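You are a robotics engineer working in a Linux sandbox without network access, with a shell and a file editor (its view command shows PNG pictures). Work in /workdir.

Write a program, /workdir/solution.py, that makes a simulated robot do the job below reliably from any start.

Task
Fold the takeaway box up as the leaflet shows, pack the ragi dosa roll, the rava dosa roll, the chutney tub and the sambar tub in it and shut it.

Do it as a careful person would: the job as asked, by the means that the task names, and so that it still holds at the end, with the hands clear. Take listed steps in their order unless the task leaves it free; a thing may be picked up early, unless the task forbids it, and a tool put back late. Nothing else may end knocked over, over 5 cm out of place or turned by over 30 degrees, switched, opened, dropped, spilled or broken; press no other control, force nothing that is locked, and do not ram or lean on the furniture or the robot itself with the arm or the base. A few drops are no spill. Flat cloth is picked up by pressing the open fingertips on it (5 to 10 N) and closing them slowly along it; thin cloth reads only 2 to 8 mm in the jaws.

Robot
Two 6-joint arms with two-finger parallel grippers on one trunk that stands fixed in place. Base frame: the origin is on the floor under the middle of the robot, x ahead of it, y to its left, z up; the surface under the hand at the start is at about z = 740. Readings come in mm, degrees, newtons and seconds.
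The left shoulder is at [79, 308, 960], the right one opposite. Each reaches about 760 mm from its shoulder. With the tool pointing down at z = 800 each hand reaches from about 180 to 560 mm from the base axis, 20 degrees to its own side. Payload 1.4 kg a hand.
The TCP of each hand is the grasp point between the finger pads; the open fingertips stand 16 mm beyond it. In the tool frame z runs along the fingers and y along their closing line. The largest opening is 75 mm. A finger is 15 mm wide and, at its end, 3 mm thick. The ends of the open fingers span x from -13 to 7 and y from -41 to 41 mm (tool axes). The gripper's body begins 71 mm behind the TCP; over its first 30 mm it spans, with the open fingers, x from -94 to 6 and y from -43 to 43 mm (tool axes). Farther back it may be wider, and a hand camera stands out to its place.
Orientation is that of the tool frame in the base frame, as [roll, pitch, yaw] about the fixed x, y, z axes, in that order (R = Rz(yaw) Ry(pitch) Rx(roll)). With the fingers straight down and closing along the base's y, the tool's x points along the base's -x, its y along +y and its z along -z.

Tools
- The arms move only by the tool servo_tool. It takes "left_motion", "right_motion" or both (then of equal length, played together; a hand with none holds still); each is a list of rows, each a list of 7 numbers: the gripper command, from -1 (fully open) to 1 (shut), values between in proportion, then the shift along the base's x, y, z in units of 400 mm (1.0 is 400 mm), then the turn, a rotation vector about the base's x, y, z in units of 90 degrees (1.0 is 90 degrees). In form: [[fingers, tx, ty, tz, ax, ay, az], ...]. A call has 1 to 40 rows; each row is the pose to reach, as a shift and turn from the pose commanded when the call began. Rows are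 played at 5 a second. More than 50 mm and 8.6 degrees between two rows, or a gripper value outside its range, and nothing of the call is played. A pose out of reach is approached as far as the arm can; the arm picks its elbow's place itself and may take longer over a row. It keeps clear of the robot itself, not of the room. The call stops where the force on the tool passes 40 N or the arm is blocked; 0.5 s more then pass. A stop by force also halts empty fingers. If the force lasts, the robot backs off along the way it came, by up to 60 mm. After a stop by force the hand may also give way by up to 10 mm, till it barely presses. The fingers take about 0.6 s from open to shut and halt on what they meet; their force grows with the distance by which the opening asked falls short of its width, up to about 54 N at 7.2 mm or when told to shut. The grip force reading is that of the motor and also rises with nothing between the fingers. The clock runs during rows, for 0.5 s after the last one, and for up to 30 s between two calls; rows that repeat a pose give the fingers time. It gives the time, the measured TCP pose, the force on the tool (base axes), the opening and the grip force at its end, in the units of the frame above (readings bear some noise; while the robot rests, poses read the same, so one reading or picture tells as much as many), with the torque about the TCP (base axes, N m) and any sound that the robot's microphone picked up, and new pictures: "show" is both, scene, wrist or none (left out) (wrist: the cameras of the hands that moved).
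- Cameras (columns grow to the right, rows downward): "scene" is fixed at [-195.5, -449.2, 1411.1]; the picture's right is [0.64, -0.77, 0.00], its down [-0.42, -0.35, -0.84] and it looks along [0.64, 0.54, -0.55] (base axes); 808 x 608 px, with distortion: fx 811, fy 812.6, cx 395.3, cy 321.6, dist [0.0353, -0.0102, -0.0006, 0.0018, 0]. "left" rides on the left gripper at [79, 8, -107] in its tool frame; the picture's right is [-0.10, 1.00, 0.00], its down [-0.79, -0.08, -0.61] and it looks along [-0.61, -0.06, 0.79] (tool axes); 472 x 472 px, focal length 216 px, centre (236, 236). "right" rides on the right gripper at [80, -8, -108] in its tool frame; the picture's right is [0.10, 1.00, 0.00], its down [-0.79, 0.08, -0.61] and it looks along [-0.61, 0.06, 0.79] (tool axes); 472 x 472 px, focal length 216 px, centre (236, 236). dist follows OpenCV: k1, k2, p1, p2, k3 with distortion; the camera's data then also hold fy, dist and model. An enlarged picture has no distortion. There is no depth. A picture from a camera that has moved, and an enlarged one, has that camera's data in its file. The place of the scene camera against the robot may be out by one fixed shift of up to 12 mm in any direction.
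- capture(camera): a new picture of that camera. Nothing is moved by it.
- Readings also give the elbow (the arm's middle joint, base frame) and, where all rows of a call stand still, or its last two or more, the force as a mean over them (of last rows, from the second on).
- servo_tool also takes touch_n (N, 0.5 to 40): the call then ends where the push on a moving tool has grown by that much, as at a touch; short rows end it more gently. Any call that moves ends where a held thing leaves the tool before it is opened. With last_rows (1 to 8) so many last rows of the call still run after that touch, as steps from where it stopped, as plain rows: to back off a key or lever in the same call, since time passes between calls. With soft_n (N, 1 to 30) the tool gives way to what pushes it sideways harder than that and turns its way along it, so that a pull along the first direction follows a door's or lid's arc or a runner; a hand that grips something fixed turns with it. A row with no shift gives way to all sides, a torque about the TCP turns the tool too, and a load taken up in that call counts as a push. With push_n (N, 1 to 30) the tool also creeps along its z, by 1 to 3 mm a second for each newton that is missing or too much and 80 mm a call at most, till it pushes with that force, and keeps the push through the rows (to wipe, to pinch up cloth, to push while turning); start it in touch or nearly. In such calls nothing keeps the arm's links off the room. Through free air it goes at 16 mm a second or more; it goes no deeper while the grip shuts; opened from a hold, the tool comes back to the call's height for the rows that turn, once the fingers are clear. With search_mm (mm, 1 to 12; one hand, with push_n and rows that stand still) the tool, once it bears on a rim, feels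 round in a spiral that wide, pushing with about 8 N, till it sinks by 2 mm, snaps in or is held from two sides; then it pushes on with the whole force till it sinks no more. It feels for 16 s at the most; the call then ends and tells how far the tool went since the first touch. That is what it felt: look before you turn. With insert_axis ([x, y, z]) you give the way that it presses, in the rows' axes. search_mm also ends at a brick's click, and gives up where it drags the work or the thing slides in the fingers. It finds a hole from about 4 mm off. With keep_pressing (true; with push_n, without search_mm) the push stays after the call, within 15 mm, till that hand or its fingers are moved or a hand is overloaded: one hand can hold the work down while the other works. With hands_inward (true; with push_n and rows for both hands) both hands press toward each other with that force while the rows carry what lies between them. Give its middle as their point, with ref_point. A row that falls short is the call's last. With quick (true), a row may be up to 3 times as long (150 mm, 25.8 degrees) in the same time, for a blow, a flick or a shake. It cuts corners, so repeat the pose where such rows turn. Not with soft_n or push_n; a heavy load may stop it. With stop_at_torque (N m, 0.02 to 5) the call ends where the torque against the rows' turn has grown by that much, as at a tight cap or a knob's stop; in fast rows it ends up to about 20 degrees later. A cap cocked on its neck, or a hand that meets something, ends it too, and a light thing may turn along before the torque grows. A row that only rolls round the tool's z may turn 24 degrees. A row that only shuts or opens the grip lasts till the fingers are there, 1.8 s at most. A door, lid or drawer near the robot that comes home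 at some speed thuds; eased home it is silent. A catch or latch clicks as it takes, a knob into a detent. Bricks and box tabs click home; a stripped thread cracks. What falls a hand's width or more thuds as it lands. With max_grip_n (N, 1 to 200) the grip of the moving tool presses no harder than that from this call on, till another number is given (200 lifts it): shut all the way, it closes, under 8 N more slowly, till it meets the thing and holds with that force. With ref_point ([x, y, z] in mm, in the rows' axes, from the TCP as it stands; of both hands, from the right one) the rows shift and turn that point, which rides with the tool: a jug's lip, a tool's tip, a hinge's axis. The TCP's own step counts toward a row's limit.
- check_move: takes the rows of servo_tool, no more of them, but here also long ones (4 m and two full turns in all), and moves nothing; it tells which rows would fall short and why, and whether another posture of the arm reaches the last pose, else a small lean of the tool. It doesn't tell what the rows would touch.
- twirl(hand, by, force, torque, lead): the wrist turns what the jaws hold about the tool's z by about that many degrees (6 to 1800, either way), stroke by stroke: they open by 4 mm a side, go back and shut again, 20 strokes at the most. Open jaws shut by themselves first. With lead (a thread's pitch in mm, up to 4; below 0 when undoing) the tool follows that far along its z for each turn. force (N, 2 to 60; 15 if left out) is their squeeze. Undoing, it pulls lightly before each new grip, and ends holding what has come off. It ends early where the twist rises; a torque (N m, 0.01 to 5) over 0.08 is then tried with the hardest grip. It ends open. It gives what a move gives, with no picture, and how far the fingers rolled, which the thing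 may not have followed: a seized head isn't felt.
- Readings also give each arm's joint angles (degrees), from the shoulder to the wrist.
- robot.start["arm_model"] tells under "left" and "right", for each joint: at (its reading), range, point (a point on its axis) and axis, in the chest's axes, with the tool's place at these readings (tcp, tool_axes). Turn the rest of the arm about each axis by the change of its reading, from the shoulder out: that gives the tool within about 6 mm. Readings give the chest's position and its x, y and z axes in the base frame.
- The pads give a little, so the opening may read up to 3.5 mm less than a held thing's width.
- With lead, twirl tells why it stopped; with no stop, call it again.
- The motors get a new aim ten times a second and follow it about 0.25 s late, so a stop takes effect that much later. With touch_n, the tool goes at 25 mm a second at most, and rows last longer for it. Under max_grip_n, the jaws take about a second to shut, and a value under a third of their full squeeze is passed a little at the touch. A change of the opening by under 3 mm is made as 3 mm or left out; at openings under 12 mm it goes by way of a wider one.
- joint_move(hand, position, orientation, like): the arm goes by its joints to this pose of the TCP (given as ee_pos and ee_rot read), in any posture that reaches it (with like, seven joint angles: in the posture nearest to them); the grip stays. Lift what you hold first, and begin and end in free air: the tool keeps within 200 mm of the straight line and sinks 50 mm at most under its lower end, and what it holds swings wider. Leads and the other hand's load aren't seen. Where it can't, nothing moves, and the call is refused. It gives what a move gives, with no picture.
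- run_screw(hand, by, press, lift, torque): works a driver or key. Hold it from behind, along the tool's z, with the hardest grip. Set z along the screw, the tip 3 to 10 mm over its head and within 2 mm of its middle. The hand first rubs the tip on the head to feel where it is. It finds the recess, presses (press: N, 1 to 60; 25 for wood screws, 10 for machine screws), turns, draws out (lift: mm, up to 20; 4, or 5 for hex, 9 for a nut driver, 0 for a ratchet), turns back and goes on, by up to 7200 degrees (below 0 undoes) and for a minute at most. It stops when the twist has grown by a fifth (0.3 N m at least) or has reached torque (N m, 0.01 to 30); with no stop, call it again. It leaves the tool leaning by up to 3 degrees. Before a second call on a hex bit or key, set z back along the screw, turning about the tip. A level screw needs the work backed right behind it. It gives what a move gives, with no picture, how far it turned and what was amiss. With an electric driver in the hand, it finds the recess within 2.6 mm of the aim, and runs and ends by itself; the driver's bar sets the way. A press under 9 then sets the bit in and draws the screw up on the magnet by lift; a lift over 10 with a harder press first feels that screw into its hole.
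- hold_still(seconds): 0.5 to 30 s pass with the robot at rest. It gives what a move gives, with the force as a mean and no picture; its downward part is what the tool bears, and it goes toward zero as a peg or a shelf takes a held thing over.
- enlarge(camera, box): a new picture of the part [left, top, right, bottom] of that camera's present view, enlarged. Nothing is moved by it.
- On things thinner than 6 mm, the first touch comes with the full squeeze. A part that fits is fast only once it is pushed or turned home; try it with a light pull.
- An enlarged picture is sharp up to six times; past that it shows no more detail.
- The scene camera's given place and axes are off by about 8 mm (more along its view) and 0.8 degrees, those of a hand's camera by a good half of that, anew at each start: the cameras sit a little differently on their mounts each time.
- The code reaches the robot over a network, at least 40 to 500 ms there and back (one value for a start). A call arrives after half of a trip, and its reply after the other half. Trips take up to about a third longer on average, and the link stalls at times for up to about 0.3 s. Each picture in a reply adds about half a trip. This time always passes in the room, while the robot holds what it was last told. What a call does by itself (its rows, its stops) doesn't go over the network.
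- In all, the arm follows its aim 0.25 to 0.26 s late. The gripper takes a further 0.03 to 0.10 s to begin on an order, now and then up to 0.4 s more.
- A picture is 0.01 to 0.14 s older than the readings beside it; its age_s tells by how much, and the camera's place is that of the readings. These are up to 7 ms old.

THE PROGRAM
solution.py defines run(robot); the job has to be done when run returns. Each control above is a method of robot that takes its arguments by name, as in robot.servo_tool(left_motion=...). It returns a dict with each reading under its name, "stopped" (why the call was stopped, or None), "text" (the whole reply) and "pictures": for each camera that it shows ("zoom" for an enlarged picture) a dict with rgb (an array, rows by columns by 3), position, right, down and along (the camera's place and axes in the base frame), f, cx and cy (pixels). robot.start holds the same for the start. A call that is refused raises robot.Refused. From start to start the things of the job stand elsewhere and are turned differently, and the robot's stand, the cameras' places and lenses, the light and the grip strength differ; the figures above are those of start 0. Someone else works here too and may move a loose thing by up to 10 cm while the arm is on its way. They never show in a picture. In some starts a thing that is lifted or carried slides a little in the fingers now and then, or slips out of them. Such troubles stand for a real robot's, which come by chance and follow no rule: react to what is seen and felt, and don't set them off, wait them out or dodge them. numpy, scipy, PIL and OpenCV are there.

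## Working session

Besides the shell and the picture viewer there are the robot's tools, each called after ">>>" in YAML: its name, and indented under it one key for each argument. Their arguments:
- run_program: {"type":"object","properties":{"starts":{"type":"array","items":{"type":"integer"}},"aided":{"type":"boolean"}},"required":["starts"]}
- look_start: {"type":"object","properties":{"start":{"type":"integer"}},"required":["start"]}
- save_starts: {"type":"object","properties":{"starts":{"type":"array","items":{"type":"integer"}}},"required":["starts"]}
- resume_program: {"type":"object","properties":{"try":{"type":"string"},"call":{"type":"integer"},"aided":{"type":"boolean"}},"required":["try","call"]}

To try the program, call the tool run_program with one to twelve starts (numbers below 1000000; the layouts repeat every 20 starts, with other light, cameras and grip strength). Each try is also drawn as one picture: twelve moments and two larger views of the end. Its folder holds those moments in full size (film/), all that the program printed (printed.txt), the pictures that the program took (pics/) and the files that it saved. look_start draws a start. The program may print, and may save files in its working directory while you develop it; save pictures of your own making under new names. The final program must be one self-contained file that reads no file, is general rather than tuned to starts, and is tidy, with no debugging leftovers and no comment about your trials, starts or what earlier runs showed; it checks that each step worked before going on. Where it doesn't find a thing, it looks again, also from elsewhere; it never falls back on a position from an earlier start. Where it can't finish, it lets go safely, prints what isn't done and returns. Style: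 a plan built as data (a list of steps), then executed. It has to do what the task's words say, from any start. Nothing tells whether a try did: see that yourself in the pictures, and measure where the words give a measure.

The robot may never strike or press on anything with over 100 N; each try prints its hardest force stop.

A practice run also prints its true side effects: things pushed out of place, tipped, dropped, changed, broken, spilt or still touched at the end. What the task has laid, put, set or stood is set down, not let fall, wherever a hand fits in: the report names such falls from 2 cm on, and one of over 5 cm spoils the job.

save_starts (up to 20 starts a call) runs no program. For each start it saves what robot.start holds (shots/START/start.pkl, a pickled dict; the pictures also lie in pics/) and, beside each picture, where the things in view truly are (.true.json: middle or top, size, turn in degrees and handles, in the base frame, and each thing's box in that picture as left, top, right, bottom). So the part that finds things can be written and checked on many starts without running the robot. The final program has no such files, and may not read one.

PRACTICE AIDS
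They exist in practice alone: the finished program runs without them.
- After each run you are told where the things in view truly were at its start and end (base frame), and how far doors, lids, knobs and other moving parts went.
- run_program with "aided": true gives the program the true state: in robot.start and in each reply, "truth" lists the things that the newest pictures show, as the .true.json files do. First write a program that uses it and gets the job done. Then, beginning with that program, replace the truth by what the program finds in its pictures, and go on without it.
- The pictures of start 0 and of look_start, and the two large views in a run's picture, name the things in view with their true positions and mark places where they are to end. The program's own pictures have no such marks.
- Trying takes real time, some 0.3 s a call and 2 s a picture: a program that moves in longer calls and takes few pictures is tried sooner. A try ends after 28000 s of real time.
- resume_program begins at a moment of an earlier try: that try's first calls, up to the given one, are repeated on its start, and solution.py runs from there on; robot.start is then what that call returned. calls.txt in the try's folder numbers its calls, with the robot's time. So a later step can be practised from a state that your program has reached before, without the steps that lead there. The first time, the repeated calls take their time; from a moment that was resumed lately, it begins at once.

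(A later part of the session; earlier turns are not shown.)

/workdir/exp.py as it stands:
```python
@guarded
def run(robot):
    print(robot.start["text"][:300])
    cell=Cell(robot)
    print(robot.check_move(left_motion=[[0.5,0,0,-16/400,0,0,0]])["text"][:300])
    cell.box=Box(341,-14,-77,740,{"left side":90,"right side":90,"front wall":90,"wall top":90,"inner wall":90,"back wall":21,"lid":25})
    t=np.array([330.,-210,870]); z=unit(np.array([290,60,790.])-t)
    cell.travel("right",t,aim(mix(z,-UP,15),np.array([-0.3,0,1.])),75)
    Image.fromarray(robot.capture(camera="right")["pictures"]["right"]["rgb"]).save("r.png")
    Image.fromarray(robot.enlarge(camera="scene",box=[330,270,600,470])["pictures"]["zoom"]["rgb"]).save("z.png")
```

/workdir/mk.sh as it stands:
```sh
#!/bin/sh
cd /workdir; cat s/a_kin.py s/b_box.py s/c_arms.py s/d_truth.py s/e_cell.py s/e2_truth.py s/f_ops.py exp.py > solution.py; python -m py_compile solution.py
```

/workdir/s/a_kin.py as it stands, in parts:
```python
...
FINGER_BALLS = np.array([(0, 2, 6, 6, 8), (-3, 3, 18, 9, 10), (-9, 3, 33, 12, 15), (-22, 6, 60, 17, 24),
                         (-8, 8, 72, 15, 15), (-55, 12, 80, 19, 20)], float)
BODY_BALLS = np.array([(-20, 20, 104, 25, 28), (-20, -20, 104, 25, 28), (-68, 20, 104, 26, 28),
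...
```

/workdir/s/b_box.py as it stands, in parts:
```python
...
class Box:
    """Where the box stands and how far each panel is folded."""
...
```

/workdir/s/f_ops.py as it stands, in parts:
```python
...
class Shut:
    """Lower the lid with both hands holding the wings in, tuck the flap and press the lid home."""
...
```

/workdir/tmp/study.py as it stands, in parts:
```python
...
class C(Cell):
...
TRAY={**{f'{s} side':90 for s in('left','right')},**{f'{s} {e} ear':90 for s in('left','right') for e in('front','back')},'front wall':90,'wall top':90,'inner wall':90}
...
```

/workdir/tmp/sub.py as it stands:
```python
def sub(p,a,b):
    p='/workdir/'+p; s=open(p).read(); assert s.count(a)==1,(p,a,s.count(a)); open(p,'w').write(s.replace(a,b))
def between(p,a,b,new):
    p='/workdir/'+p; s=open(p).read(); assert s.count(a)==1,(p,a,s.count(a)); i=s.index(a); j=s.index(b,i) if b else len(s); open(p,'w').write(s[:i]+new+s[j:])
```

View /workdir/tmp/m.png

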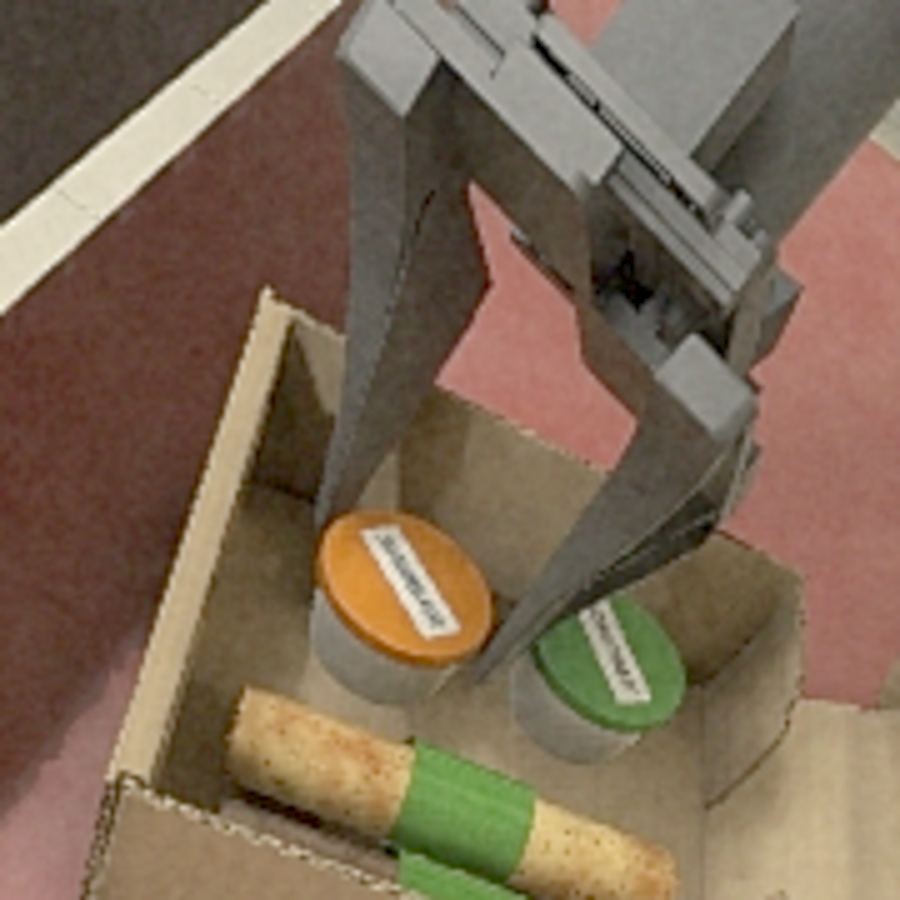

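```bash
cd /workdir && python - <<'E'
import sys; sys.path.insert(0,'tmp')
from sub import *
sub('s/a_kin.py',"(-8, 8, 72, 15, 15), (-55, 12, 80, 19, 20)], float)","(3, 2, 36, 9, 9), (6, 3, 56, 12, 12), (-8, 8, 72, 15, 15), (-55, 12, 80, 19, 20)], float)")
E
./mk.sh; cat > tmp/t1.py <<'E'
import sys; sys.path.insert(0,'tmp')
from study import *
for a0,b0 in ((21,25),(36,28)):
  print(b0)
  for yaw in (220,230,240,250,260,270):
    row=str(yaw)
    for x in (320,360,400):
        for y in (-60,0,60):
            t=time.time()
            s=Shut(C(),Box(x,y,yaw,740,{**TRAY,'back wall':a0,'lid':b0,'left lid wing':75,'right lid wing':75,'lid flap':70}))
            row+=f' {s.margin:4.0f}'
        row+=' |'
    print(row,round(time.time()-t,2))
E
python tmp/t1.py
```

```text
25
220 -100 -100   14 | -100 -100 -100 | -100 -100 -100 | 0.14
230    4    4   19 | -100  -12   -8 | -100 -100 -100 | 0.15
240   10   10   10 |    9   13   13 | -100    4    5 | 0.26
250   10   10   10 |    5    8    8 |    8   10   10 | 0.26
260    8    8    8 |   13   10    9 |    1 -100    5 | 0.26
270   13   15   15 |    2    2    3 | -100 -100 -100 | 0.15
28
220 -100 -100   14 | -100 -100 -100 | -100 -100 -100 | 0.15
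230    8   18   19 | -100    3   10 | -100 -100 -100 | 0.15
240   22   25   25 |    9   18   22 | -100    4    5 | 0.27
250   14   14   31 |   14   14   14 |   14   14   14 | 0.26
260    4    9   20 |    2   11   13 | -100 -100 -100 | 0.15
270   10   10   10 |    5    5    5 | -100 -100 -100 | 0.15
```

```bash
cd /workdir; ls; wc -l s/*.py exp.py
```

```text
__pycache__
exp.py
log.pkl
mk.sh
ops.py
pics
runs
s
shots
solution.py
src
start0
tmp
  179 s/a_kin.py
   90 s/b_box.py
  130 s/c_arms.py
   62 s/d_truth.py
   32 s/e2_truth.py
  222 s/e_cell.py
  618 s/f_ops.py
   10 exp.py
 1343 total
```

```bash
cd /workdir; cat s/a_kin.py s/b_box.py
```

```text
"""Fold a takeaway box, pack two dosa rolls and two tubs in it, and shut it.

Lengths are in mm, angles in degrees (joint angles in radians), forces in N.
A hand's pose is the point between its fingertips and the tool's axes.
"""
import itertools
import re

import cv2
import numpy as np
from scipy.spatial import cKDTree
from scipy.spatial.transform import Rotation

# ---------------------------------------------------------------- geometry

UP = np.array([0.0, 0.0, 1.0])


def cos(degrees):
    return np.cos(np.radians(degrees))


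def sin(degrees):
    return np.sin(np.radians(degrees))


def wrap(degrees):
    return (degrees + 180) % 360 - 180


def dot(a, b):
    return np.sum(a * b, axis=-1)


def norm(v):
    return np.linalg.norm(v, axis=-1)


def unit(v):
    return np.asarray(v, float) / norm(v)[..., None]


def times(k, v):
    return np.asarray(k)[..., None] * v


def mix(a, b, degrees):
    """The direction that lies so many degrees from a toward b."""
    return times(cos(degrees), a) + times(sin(degrees), b)


def heading(degrees):
    return mix(np.array([1.0, 0, 0]), np.array([0, 1.0, 0]), degrees)


def turn(axis, degrees):
    return Rotation.from_rotvec(times(np.radians(degrees), unit(axis))).as_matrix()


def aim(z, x):
    """Tool axes with the fingers along z and the camera toward x."""
    z, x = np.broadcast_arrays(unit(z), x)
    x = unit(x - times(dot(x, z), z))
    return np.stack([x, np.cross(z, x), z], axis=-1)


# -------------------------------------------------------------------- arms

HANDS = ("left", "right")
OTHER = {"left": "right", "right": "left"}
SHOULDER = {"left": np.array([60.0, 300, 960]), "right": np.array([60.0, -300, 960])}
OFFSET, UPPER_ARM, FOREARM, WRIST, CRANK = 20.0, 264.0, 252.2, 73.9, np.radians(13.8)
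HAND = np.array([44.0, 0, 182.4])
TIP = np.array([0, 0, 16.0])
OPEN = 75.0
LIMITS = np.radians([[-110, 110], [-88, 118], [-90, 170], [-88, 88], [-88, 88], [-118, 118]])
STIFFNESS = np.array([280.0, 300, 280, 17, 15, 10])
FLEX = np.array([0.25, 0.25, 0.25, 0.1, 0.1, 0.1])  # share of a joint's lag by which its link bends unseen
CHEST = np.array([30.0, 0, 864]), np.array([140.0, 420, 28])

# Balls that cover a hand: x, y, distance behind the tips, radius, and the
# radius that the robot's own collision check keeps free.
FINGER_BALLS = np.array([(0, 2, 6, 6, 8), (-3, 3, 18, 9, 10), (-9, 3, 33, 12, 15), (-22, 6, 60, 17, 24),
                         (3, 2, 36, 9, 9), (6, 3, 56, 12, 12), (-8, 8, 72, 15, 15), (-55, 12, 80, 19, 20)], float)
BODY_BALLS = np.array([(-20, 20, 104, 25, 28), (-20, -20, 104, 25, 28), (-68, 20, 104, 26, 28),
                       (-68, -20, 104, 26, 28), (-44, 0, 145, 34, 34), (-44, 0, 185, 40, 42),
                       (80, 0, 123, 25, 26), (45, 0, 143, 12, 12), (15, 0, 160, 12, 12)], float)
HAND_BALLS = np.vstack([FINGER_BALLS, FINGER_BALLS * [1, -1, 1, 1, 1], BODY_BALLS])
JAW_SIDE = np.r_[np.ones(len(FINGER_BALLS)), -np.ones(len(FINGER_BALLS)), np.zeros(len(BODY_BALLS))]
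ARM_RADII = [40, 54, 40, 40, 40, 50]
BEHIND = np.r_[HAND_BALLS[:, 2], [200] * len(ARM_RADII)]
RADII, GUARD_RADII = np.r_[HAND_BALLS[:, 3], ARM_RADII], np.r_[HAND_BALLS[:, 4], ARM_RADII]


def inverse(hand, tip, R):
    """Joint angles for these poses, and how much reach is left."""
    d = tip - R @ HAND - SHOULDER[hand]
    azimuth = np.arctan2(d[..., 1], d[..., 0])
    out = heading(np.degrees(azimuth))
    side = np.cross(UP, out)
    z, x = R[..., 2], R[..., 0]
    link = unit(z - times(dot(z, side), side))
    d = d - WRIST * link - OFFSET * out
    span = norm(d)
    rise = np.arctan2(d[..., 2], dot(d, out)) + np.arccos(
        np.clip((UPPER_ARM ** 2 + span ** 2 - FOREARM ** 2) / (2 * UPPER_ARM * span), -1, 1))
    fore = np.arctan2(d[..., 2] - UPPER_ARM * np.sin(rise), dot(d, out) - UPPER_ARM * np.cos(rise))
    pitch = (fore - np.arctan2(link[..., 2], dot(link, out)) - CRANK + np.pi) % (2 * np.pi) - np.pi
    x0 = np.cross(side, link)
    q = [azimuth, np.pi / 2 - rise, rise - fore + CRANK, pitch, np.arcsin(np.clip(dot(z, side), -1, 1)),
         np.arctan2(dot(np.cross(x0, x), z), dot(x0, x))]
    return np.stack(q, axis=-1), UPPER_ARM + FOREARM - span


def forward(hand, q):
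    """Tip, tool axes, and a point on each joint's axis with that axis."""
    q = np.moveaxis(np.degrees(q), -1, 0)
    out = heading(q[0])
    side = np.cross(UP, out)
    fore = 90 - q[1] - q[2] + np.degrees(CRANK)
    link = mix(out, UP, 90 - q[1] - q[2] - q[3])
    shoulder = SHOULDER[hand] + OFFSET * out
    elbow = shoulder + UPPER_ARM * mix(out, UP, 90 - q[1])
    pitch = elbow + FOREARM * mix(out, UP, fore)
    wrist = pitch + WRIST * link
    z, x0 = mix(link, side, q[4]), np.cross(side, link)
    R = aim(z, mix(x0, np.cross(z, x0), q[5]))
    points = np.stack(np.broadcast_arrays(SHOULDER[hand], shoulder, elbow, pitch, wrist, wrist), axis=-2)
    axes = np.stack(np.broadcast_arrays(UP, side, side, side, -x0, z), axis=-2)
    return wrist + R @ HAND, R, points, axes


def levers(hand, q, at):
    """Joint torques (N m) for each newton along x, y and z at a point."""
    _, _, points, axes = forward(hand, q)
    return np.cross(axes, np.asarray(at)[..., None, :] - points) / 1000


def pushing(hand, tip, R, force, at=None):
    """The pose to command so that the soft arm, held at this pose, pushes with this force."""
    q, _ = inverse(hand, tip, R)
    torque = dot(levers(hand, q, tip if at is None else at), np.asarray(force, float)[..., None, :])
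    return forward(hand, q + torque / STIFFNESS * (1 + FLEX))[:2]


def overhang(R):
    """How far the lowest corner of the shut fingers lies below their tip."""
    return np.maximum(13 * R[..., 2, 0], -7 * R[..., 2, 0]) + 3 * np.abs(R[..., 2, 1])


def body(hand, tip, R, width):
    """Centres of the balls that cover the arm, and its margin to joint ends, reach and chest."""
    q, reach = inverse(hand, tip, R)
    _, _, points, axes = forward(hand, q)
    local = HAND_BALLS[:, :3] * [1, 1, -1] + times(times(np.asarray(width) / 2, JAW_SIDE), np.array([0, 1, 0]))
    on_hand = np.asarray(tip)[..., None, :] + local @ np.swapaxes(R, -1, -2)
    elbow, pitch = points[..., 2, :], points[..., 3, :]
    on_arm = [points[..., 4, :] + 66 * axes[..., 4, :]] + [pitch + (elbow - pitch) * k / 4 for k in range(5)]
    balls = np.concatenate([on_hand, np.stack(on_arm, axis=-2)], axis=-2)
    joints = 2 * np.degrees(np.minimum(q - LIMITS[:, 0], LIMITS[:, 1] - q)).min(axis=-1)
    chest = (norm(np.maximum(np.abs(balls - CHEST[0]) - CHEST[1], 0)) - GUARD_RADII).min(axis=-1) - 15
    return balls, np.minimum(np.minimum(joints, reach), chest)


def arm_gap(balls, others):
    """Room between one arm in each of its poses and the other in the worst of its poses."""
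    flat, others = balls.reshape(-1, 3), others.reshape(-1, 3)
    squares = dot(flat, flat)[:, None] + dot(others, others) - 2 * flat @ others.T
    gaps = np.sqrt(np.maximum(squares, 0)) - np.resize(GUARD_RADII, len(others))
    return (gaps.min(axis=1).reshape(balls.shape[:-1]) - GUARD_RADII).min(axis=-1) - 12


def clearance(balls, tree, skip_fingertips=False):
    """Room between an arm and a cloud of points."""
    room = tree.query(balls, distance_upper_bound=150)[0].clip(max=150) - RADII
    if skip_fingertips:
        room = room[..., BEHIND > 25]
    return room.min(axis=-1)


# ----------------------------------------------------------------- the box

# In the box's frame u runs across and v toward the lid, from the middle of the base.
CARD = 3.0
SIDE_U, END_V, EAR_V, WALL = 91.6, 96.5, 93.2, 53.1
LID_V, FLAP_V, WING_U = 149.6, 332.8, 87.0


def panel_table():
    """name: (parent, point on the crease, direction away from the crease, outline), all as it lies flat."""
    def strip(u0, v0, u1, v1):
        return [(-u0, v0), (u0, v0), (u1, v1), (-u1, v1)]

    table = {
        "base": (None, (0, 0), (0, 1), strip(SIDE_U, -END_V, SIDE_U, END_V)),
        "front wall": ("base", (0, -END_V), (0, -1), strip(93.5, -END_V, 93.5, -149.7)),
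        "wall top": ("front wall", (0, -149.7), (0, -1), strip(89.5, -149.7, 89.5, -156.3)),
        "inner wall": ("wall top", (0, -156.3), (0, -1), strip(89.5, -156.3, 86.5, -207.5)),
        "back wall": ("base", (0, END_V), (0, 1), strip(92, END_V, 92, LID_V)),
        "lid": ("back wall", (0, LID_V), (0, 1), strip(WING_U, LID_V, WING_U, FLAP_V)),
        "lid flap": ("lid", (0, FLAP_V), (0, 1), strip(82, FLAP_V, 70, 377)),
    }
    for s, side in SIDES.items():
        table[f"{side} side"] = ("base", (s * SIDE_U, 0), (s, 0),
                                 [(s * SIDE_U, -94), (s * 144.8, -94), (s * 144.8, 94), (s * SIDE_U, 94)])
        wing = [(WING_U, 155), (110, 167), (125, 184), (133, 204), (133, 307), (WING_U, 325)]
        table[f"{side} lid wing"] = ("lid", (s * WING_U, 0), (s, 0), [(s * u, v) for u, v in wing])
        for t, end in ENDS.items():
            ear = [(95, EAR_V), (143, EAR_V), (143, 133), (133, 153), (95, 153)]
            table[f"{side} {end} ear"] = (f"{side} side", (0, t * EAR_V), (0, t), [(s * u, t * v) for u, v in ear])
    return table


SIDES, ENDS = {1: "right", -1: "left"}, {-1: "front", 1: "back"}
PANELS = panel_table()


def spread(outline, step=10):
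    """Points all over a convex outline."""
    outline = np.array(outline, np.float32)
    rim = [np.linspace(a, b, int(norm(b - a) / step) + 1, endpoint=False)
           for a, b in zip(outline, np.roll(outline, -1, axis=0))]
    grid = itertools.product(*(np.arange(lo + step, hi, step) for lo, hi in zip(outline.min(0), outline.max(0))))
    inside = [p for p in grid if cv2.pointPolygonTest(outline, (float(p[0]), float(p[1])), False) > 0]
    return np.vstack(rim + [np.reshape(inside, (-1, 2))])


PANEL_POINTS = {name: spread(panel[3]) for name, panel in PANELS.items()}


class Box:
    """Where the box stands and how far each panel is folded."""

    def __init__(self, x, y, yaw, level, angles=None):
        self.origin, self.yaw = np.array([x, y, level], float), yaw
        self.U, self.V = heading(yaw), heading(yaw + 90)
        self.angles = {**dict.fromkeys(PANELS, 0.0), **(angles or {})}

    def moved(self, x, y, yaw):
        return Box(x, y, yaw, self.origin[2], self.angles)

    def folded(self, angles):
        return Box(*self.origin[:2], self.yaw, self.origin[2], {**self.angles, **angles})

    def at(self, u, v, z=0.0):
        return self.origin + times(u, self.U) + times(v, self.V) + times(z, UP)

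    def frame(self, name):
        """Shift and axes that take a panel's flat (u, v, 0) into the room."""
        parent, crease, away, _ = PANELS[name]
        if parent is None:
            return self.origin + UP * CARD / 2, np.column_stack([self.U, self.V, UP])
        shift, axes = self.frame(parent)
        crease = np.array([*crease, 0.0])
        bent = axes @ turn((away[1], -away[0], 0), self.angles[name])
        return shift + (axes - bent) @ crease, bent

    def on(self, name, flat):
        shift, axes = self.frame(name)
        return shift + np.asarray(flat, float) @ axes[:, :2].T

    def points(self, without=()):
        return np.vstack([self.on(name, PANEL_POINTS[name]) for name in PANELS if name not in without])

    def change_to(self, other):
        """Shift and turn that take points on this box to the same points on the other."""
        spin = turn(UP, other.yaw - self.yaw)
        return other.origin - spin @ self.origin, spin
```

```bash
cd /workdir; cat s/c_arms.py s/d_truth.py s/e2_truth.py
```

```text
# ------------------------------------------------------------------ motion

ROW_MM, ROW_DEGREES, ROWS_A_CALL = 44.0, 7.5, 22
PARKED = {hand: (np.array([290.0, 400 * s, 900]), aim(-UP, heading(180))) for hand, s in zip(HANDS, (1, -1))}


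class Trouble(Exception):
    """A step did not go as planned."""


def angle_between(R0, R1):
    return np.degrees(np.arccos(np.clip((np.sum(R0 * R1, axis=(-1, -2)) - 1) / 2, -1, 1)))


class Arms:
    """Moves the hands and tells where they are and what they feel."""

    def __init__(self, robot):
        self.robot, self.reading = robot, robot.start
        self.sent = {hand: self.read(hand) for hand in HANDS}
        self.jaws = {hand: self.width(hand) for hand in HANDS}
        self.sounds = []

    def read(self, hand):
        R = Rotation.from_euler("xyz", self.reading[hand + "_ee_rot"], degrees=True).as_matrix()
        return self.reading[hand + "_ee_pos"] + R @ TIP, R

    def width(self, hand):
        return float(np.clip(self.reading[hand + "_width"], 0, OPEN))

    def lag(self, hand):
        q = inverse(hand, *self.read(hand))[0]
        return q, inverse(hand, *self.sent[hand])[0] - q

    def pose(self, hand):
        q, lag = self.lag(hand)
        return forward(hand, q - FLEX * lag)[:2]

    def force(self, hand, at):
        """The force with which a hand pushes at a point, from how far its joints lag."""
        q, lag = self.lag(hand)
        weight = np.array([1, 1, 1, 5, 5, 5])
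        return np.linalg.lstsq(levers(hand, q, at) * weight[:, None], lag * STIFFNESS * weight, rcond=None)[0]

    def balls(self, hand):
        return body(hand, *self.sent[hand], self.jaws[hand])[0]

    def move(self, paths, step=ROW_MM, rest=0, carrying=False, **options):
        """Play each hand's list of (tip, axes, opening) together; what is left out stays as it is."""
        rows = {hand: [] for hand in paths}
        last = {hand: (*self.sent[hand], self.jaws[hand]) for hand in paths}
        for i in range(max(map(len, paths.values()))):
            goals = {hand: tuple(old if new is None else new for old, new in
                                 itertools.zip_longest(last[hand], path[min(i, len(path) - 1)]))
                     for hand, path in paths.items()}
            count = int(max(max(norm(goals[hand][0] - last[hand][0]) / step,
                                angle_between(goals[hand][1], last[hand][1]) / ROW_DEGREES) for hand in paths)) + 1
            for hand, (tip, R, width) in goals.items():
                tip0, R0, _ = last[hand]
                swing = Rotation.from_matrix(R @ R0.T).as_rotvec()
                rows[hand] += [(tip0 + (tip - tip0) * k, Rotation.from_rotvec(swing * k).as_matrix() @ R0, width)
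                               for k in np.arange(1, count + 1) / count]
            last = goals
        rows = {hand: way + way[-1:] * rest for hand, way in rows.items()}
        for first in range(0, len(next(iter(rows.values()))), ROWS_A_CALL):
            self.play({hand: way[first:first + ROWS_A_CALL] for hand, way in rows.items()}, step, carrying, options)

    def play(self, rows, step, carrying, options):
        motions = {}
        for hand, way in rows.items():
            tip0, R0 = self.sent[hand]
            motions[hand + "_motion"] = [
                [1 - 2 * width / OPEN, *((tip - tip0 - (R - R0) @ TIP) / 400),
                 *(Rotation.from_matrix(R @ R0.T).as_rotvec() / (np.pi / 2))] for tip, R, width in way]
        try:
            self.reading = self.robot.servo_tool(**motions, **options)
        except self.robot.Refused as refusal:
            raise Trouble(f"a move was refused: {refusal}")
        self.sounds += [self.reading["heard"]] if self.reading.get("heard") else []
        stopped = self.reading["stopped"]
        short = [hand for hand in rows if hand + " hand out of reach" in self.reading["text"]]
        for hand, way in rows.items():
            self.sent[hand] = self.read(hand) if stopped or hand in short else way[-1][:2]
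            self.jaws[hand] = way[-1][2]
        if stopped and "left the tool" in stopped and not carrying:
            row = int(re.search(r"row (\d+)", stopped).group(1))
            self.move({hand: way[min(row, len(way)) - 1:] for hand, way in rows.items()}, step, 0, carrying, **options)
        elif stopped or short:
            raise Trouble(stopped or f"the {short[0]} hand fell short")

    def go(self, hand, *path, **options):
        self.move({hand: path}, **options)

    def travel(self, hand, tip, R, width, tree, level, load=0.0):
        """Go through free air, round whatever is in the way; a load hangs so far below the tips."""
        if not load:
            self.sent[hand] = self.read(hand)
        wide = max(width, self.width(hand))
        other = self.balls(OTHER[hand])

        def room(q):
            tips, axes = forward(hand, q)[:2]
            balls, margin = body(hand, tips, axes, wide)
            below = np.minimum((balls[..., 2] - RADII).min(axis=-1), tips[..., 2] - load) - level
            free = np.minimum(clearance(balls, tree), below)
            if load:
                free = np.minimum(free, tree.query(tips)[0] - load)
            return np.stack([margin * 4, arm_gap(balls, other) * 2, free], axis=-1)

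        def line(stops, count):
            return np.concatenate([np.linspace(a, b, count) for a, b in zip(stops, stops[1:])])

        start, goal = inverse(hand, *self.sent[hand])[0], inverse(hand, tip, R)[0]
        needed = np.minimum(room(np.array([start, goal])).min(axis=0) - 2, 15)
        random = np.random.default_rng(0)
        routes = [[start, goal]]
        for spread_ in (0.1, 0.2, 0.35, 0.6):
            for shares in [(0.5,), (0.25,), (0.75,), (0.2, 0.8)] * 15:
                detour = random.normal(0, spread_, 6) + spread_ * np.array([0, -0.7, -0.4, 0, 0, 0])
                routes.append([start, *(start + (goal - start) * k + detour for k in shares), goal])
        route = next((r for r in routes if (room(line(r, 25)) >= needed).all()), None)
        if route is None:
            raise Trouble(f"the {hand} hand has no free way")
        tips, axes = forward(hand, line(route, 150))[:2]
        rows = np.cumsum(np.maximum(norm(np.diff(tips, axis=0)) / ROW_MM,
                                    angle_between(axes[1:], axes[:-1]) / ROW_DEGREES)) * 1.15
        picks = np.searchsorted(rows, np.arange(1, rows[-1]))
        self.go(hand, *((tips[i], axes[i], width) for i in picks), (tip, R, width), carrying=bool(load))


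# development stand-in for the eyes
import pickle
from PIL import Image
np.set_printoptions(precision=1, suppress=True, linewidth=200)
TABLE = 740.0
CAMERA = np.array([79.5, 0, -107.5])
TRUTH, FRESH, LINE, SHOTS = {}, set(), [], []


def absorb(reply):
    if "truth" in reply:
        FRESH.clear()
    for t in reply.get("truth", []):
        n = t["name"].replace("takeaway box ", ""); TRUTH[n] = t; FRESH.add(n)


def short(names=None):
    ab = lambda n: "".join(w[0] for w in n.split())
    return " ".join(f"{ab(n)}={t['now']:.0f}" for n, t in sorted(TRUTH.items()) if n in FRESH and "now" in t and abs(t["now"]) > 1.6 and (names is None or n in names))


def note(*words):
    if LINE:
        print("   ", "".join(LINE)); LINE.clear()
    f = lambda w: f"{w:.0f}" if isinstance(w, float) else {k[:9]: round(v) for k, v in w.items()} if isinstance(w, dict) else w
    print(*map(f, words))


WATCH = []
def trace(lane, finger):
    absorb(lane.cell.arms.reading)
    if WATCH:
        LINE.append(" |%.0f,%.0f F%.0f,%.0f:" % (*lane.where(finger), *lane.felt(finger)) + "/".join(f"{TRUTH[n]['now']:.0f}" if n in FRESH else "?" for n in WATCH))


class Thing:
    def __init__(self, centre, size, yaw):
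        self.centre, self.size, self.yaw = np.array(centre, float), np.array(size, float), yaw
        self.bottom = self.centre[2] - self.size[2] / 2

    def points(self):
        g = np.array(list(itertools.product(*(np.linspace(-s / 2, s / 2, int(s / 12) + 2) for s in self.size))))
        return self.centre + g @ turn(UP, self.yaw).T


class Eyes:
    def __init__(self, robot):
        self.robot = robot

    def shot(self, cell, camera, tag):
        reply = self.robot.capture(camera=camera); absorb(reply)
        SHOTS.append(dict(tag=tag, camera=camera, picture=reply["pictures"][camera], truth=reply.get("truth"), known=dict(TRUTH),
                          reading={k: v for k, v in cell.arms.reading.items() if k not in ("pictures", "text", "truth")},
                          sent=dict(cell.arms.sent), box=cell.box and (cell.box.origin, cell.box.yaw, cell.box.angles)))
        pickle.dump(SHOTS[-1], open(f"shot{len(SHOTS):03d}.pkl", "wb"))
        b = TRUTH["takeaway box"]
        angles = {n: t["now"] for n, t in TRUTH.items() if n in FRESH and "now" in t}
        cell.box = Box(*b["centre"][:2], b["yaw"], TABLE, {**(cell.box.angles if cell.box else {}), **angles})
        for n, t in TRUTH.items():
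            if "size" in t and "takeaway" not in t["name"]:
                cell.things[n] = Thing(t["centre"], t["size"], t["yaw"])
def _survey(cell):
    for hand in HANDS:
        if cell.box is None:
            absorb(cell.arms.reading); cell.eyes.shot(cell, "scene", "start")
        high = cell.box.angles["lid"] > 20
        if cell.view(hand, cell.box.at(0, 60 if high else 10, 110 if high else 20), 330 if high else 290):
            cell.eyes.shot(cell, hand, "survey")
        cell.park(hand)
    b = cell.box
    note(f"t={cell.arms.reading['t']:.0f}", b.origin[:2], float(b.yaw), " ".join(f"{''.join(w[0] for w in n.split())}={a:.0f}" for n, a in b.angles.items() if abs(a) > 1.6))
Cell.survey = _survey
Cell.confirm = lambda cell, hand: cell.eyes.shot(cell, hand, "confirm")
def _angles(cell):
    absorb(cell.arms.reading); return short()
Cell.angles = _angles
LOG = []
_play = Arms.play
def _logged(self, rows, *a):
    try:
        return _play(self, rows, *a)
    finally:
        LOG.append((rows, {k: v for k, v in self.reading.items() if k not in ("pictures", "text")}))
Arms.play = _logged
def guarded(main):
    def run(robot):
        try:
            main(robot)
        except Trouble as e:
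            note("TROUBLE", str(e)[:150])
        finally:
            note("end"); pickle.dump(LOG, open("log.pkl", "wb"))
    return run
```

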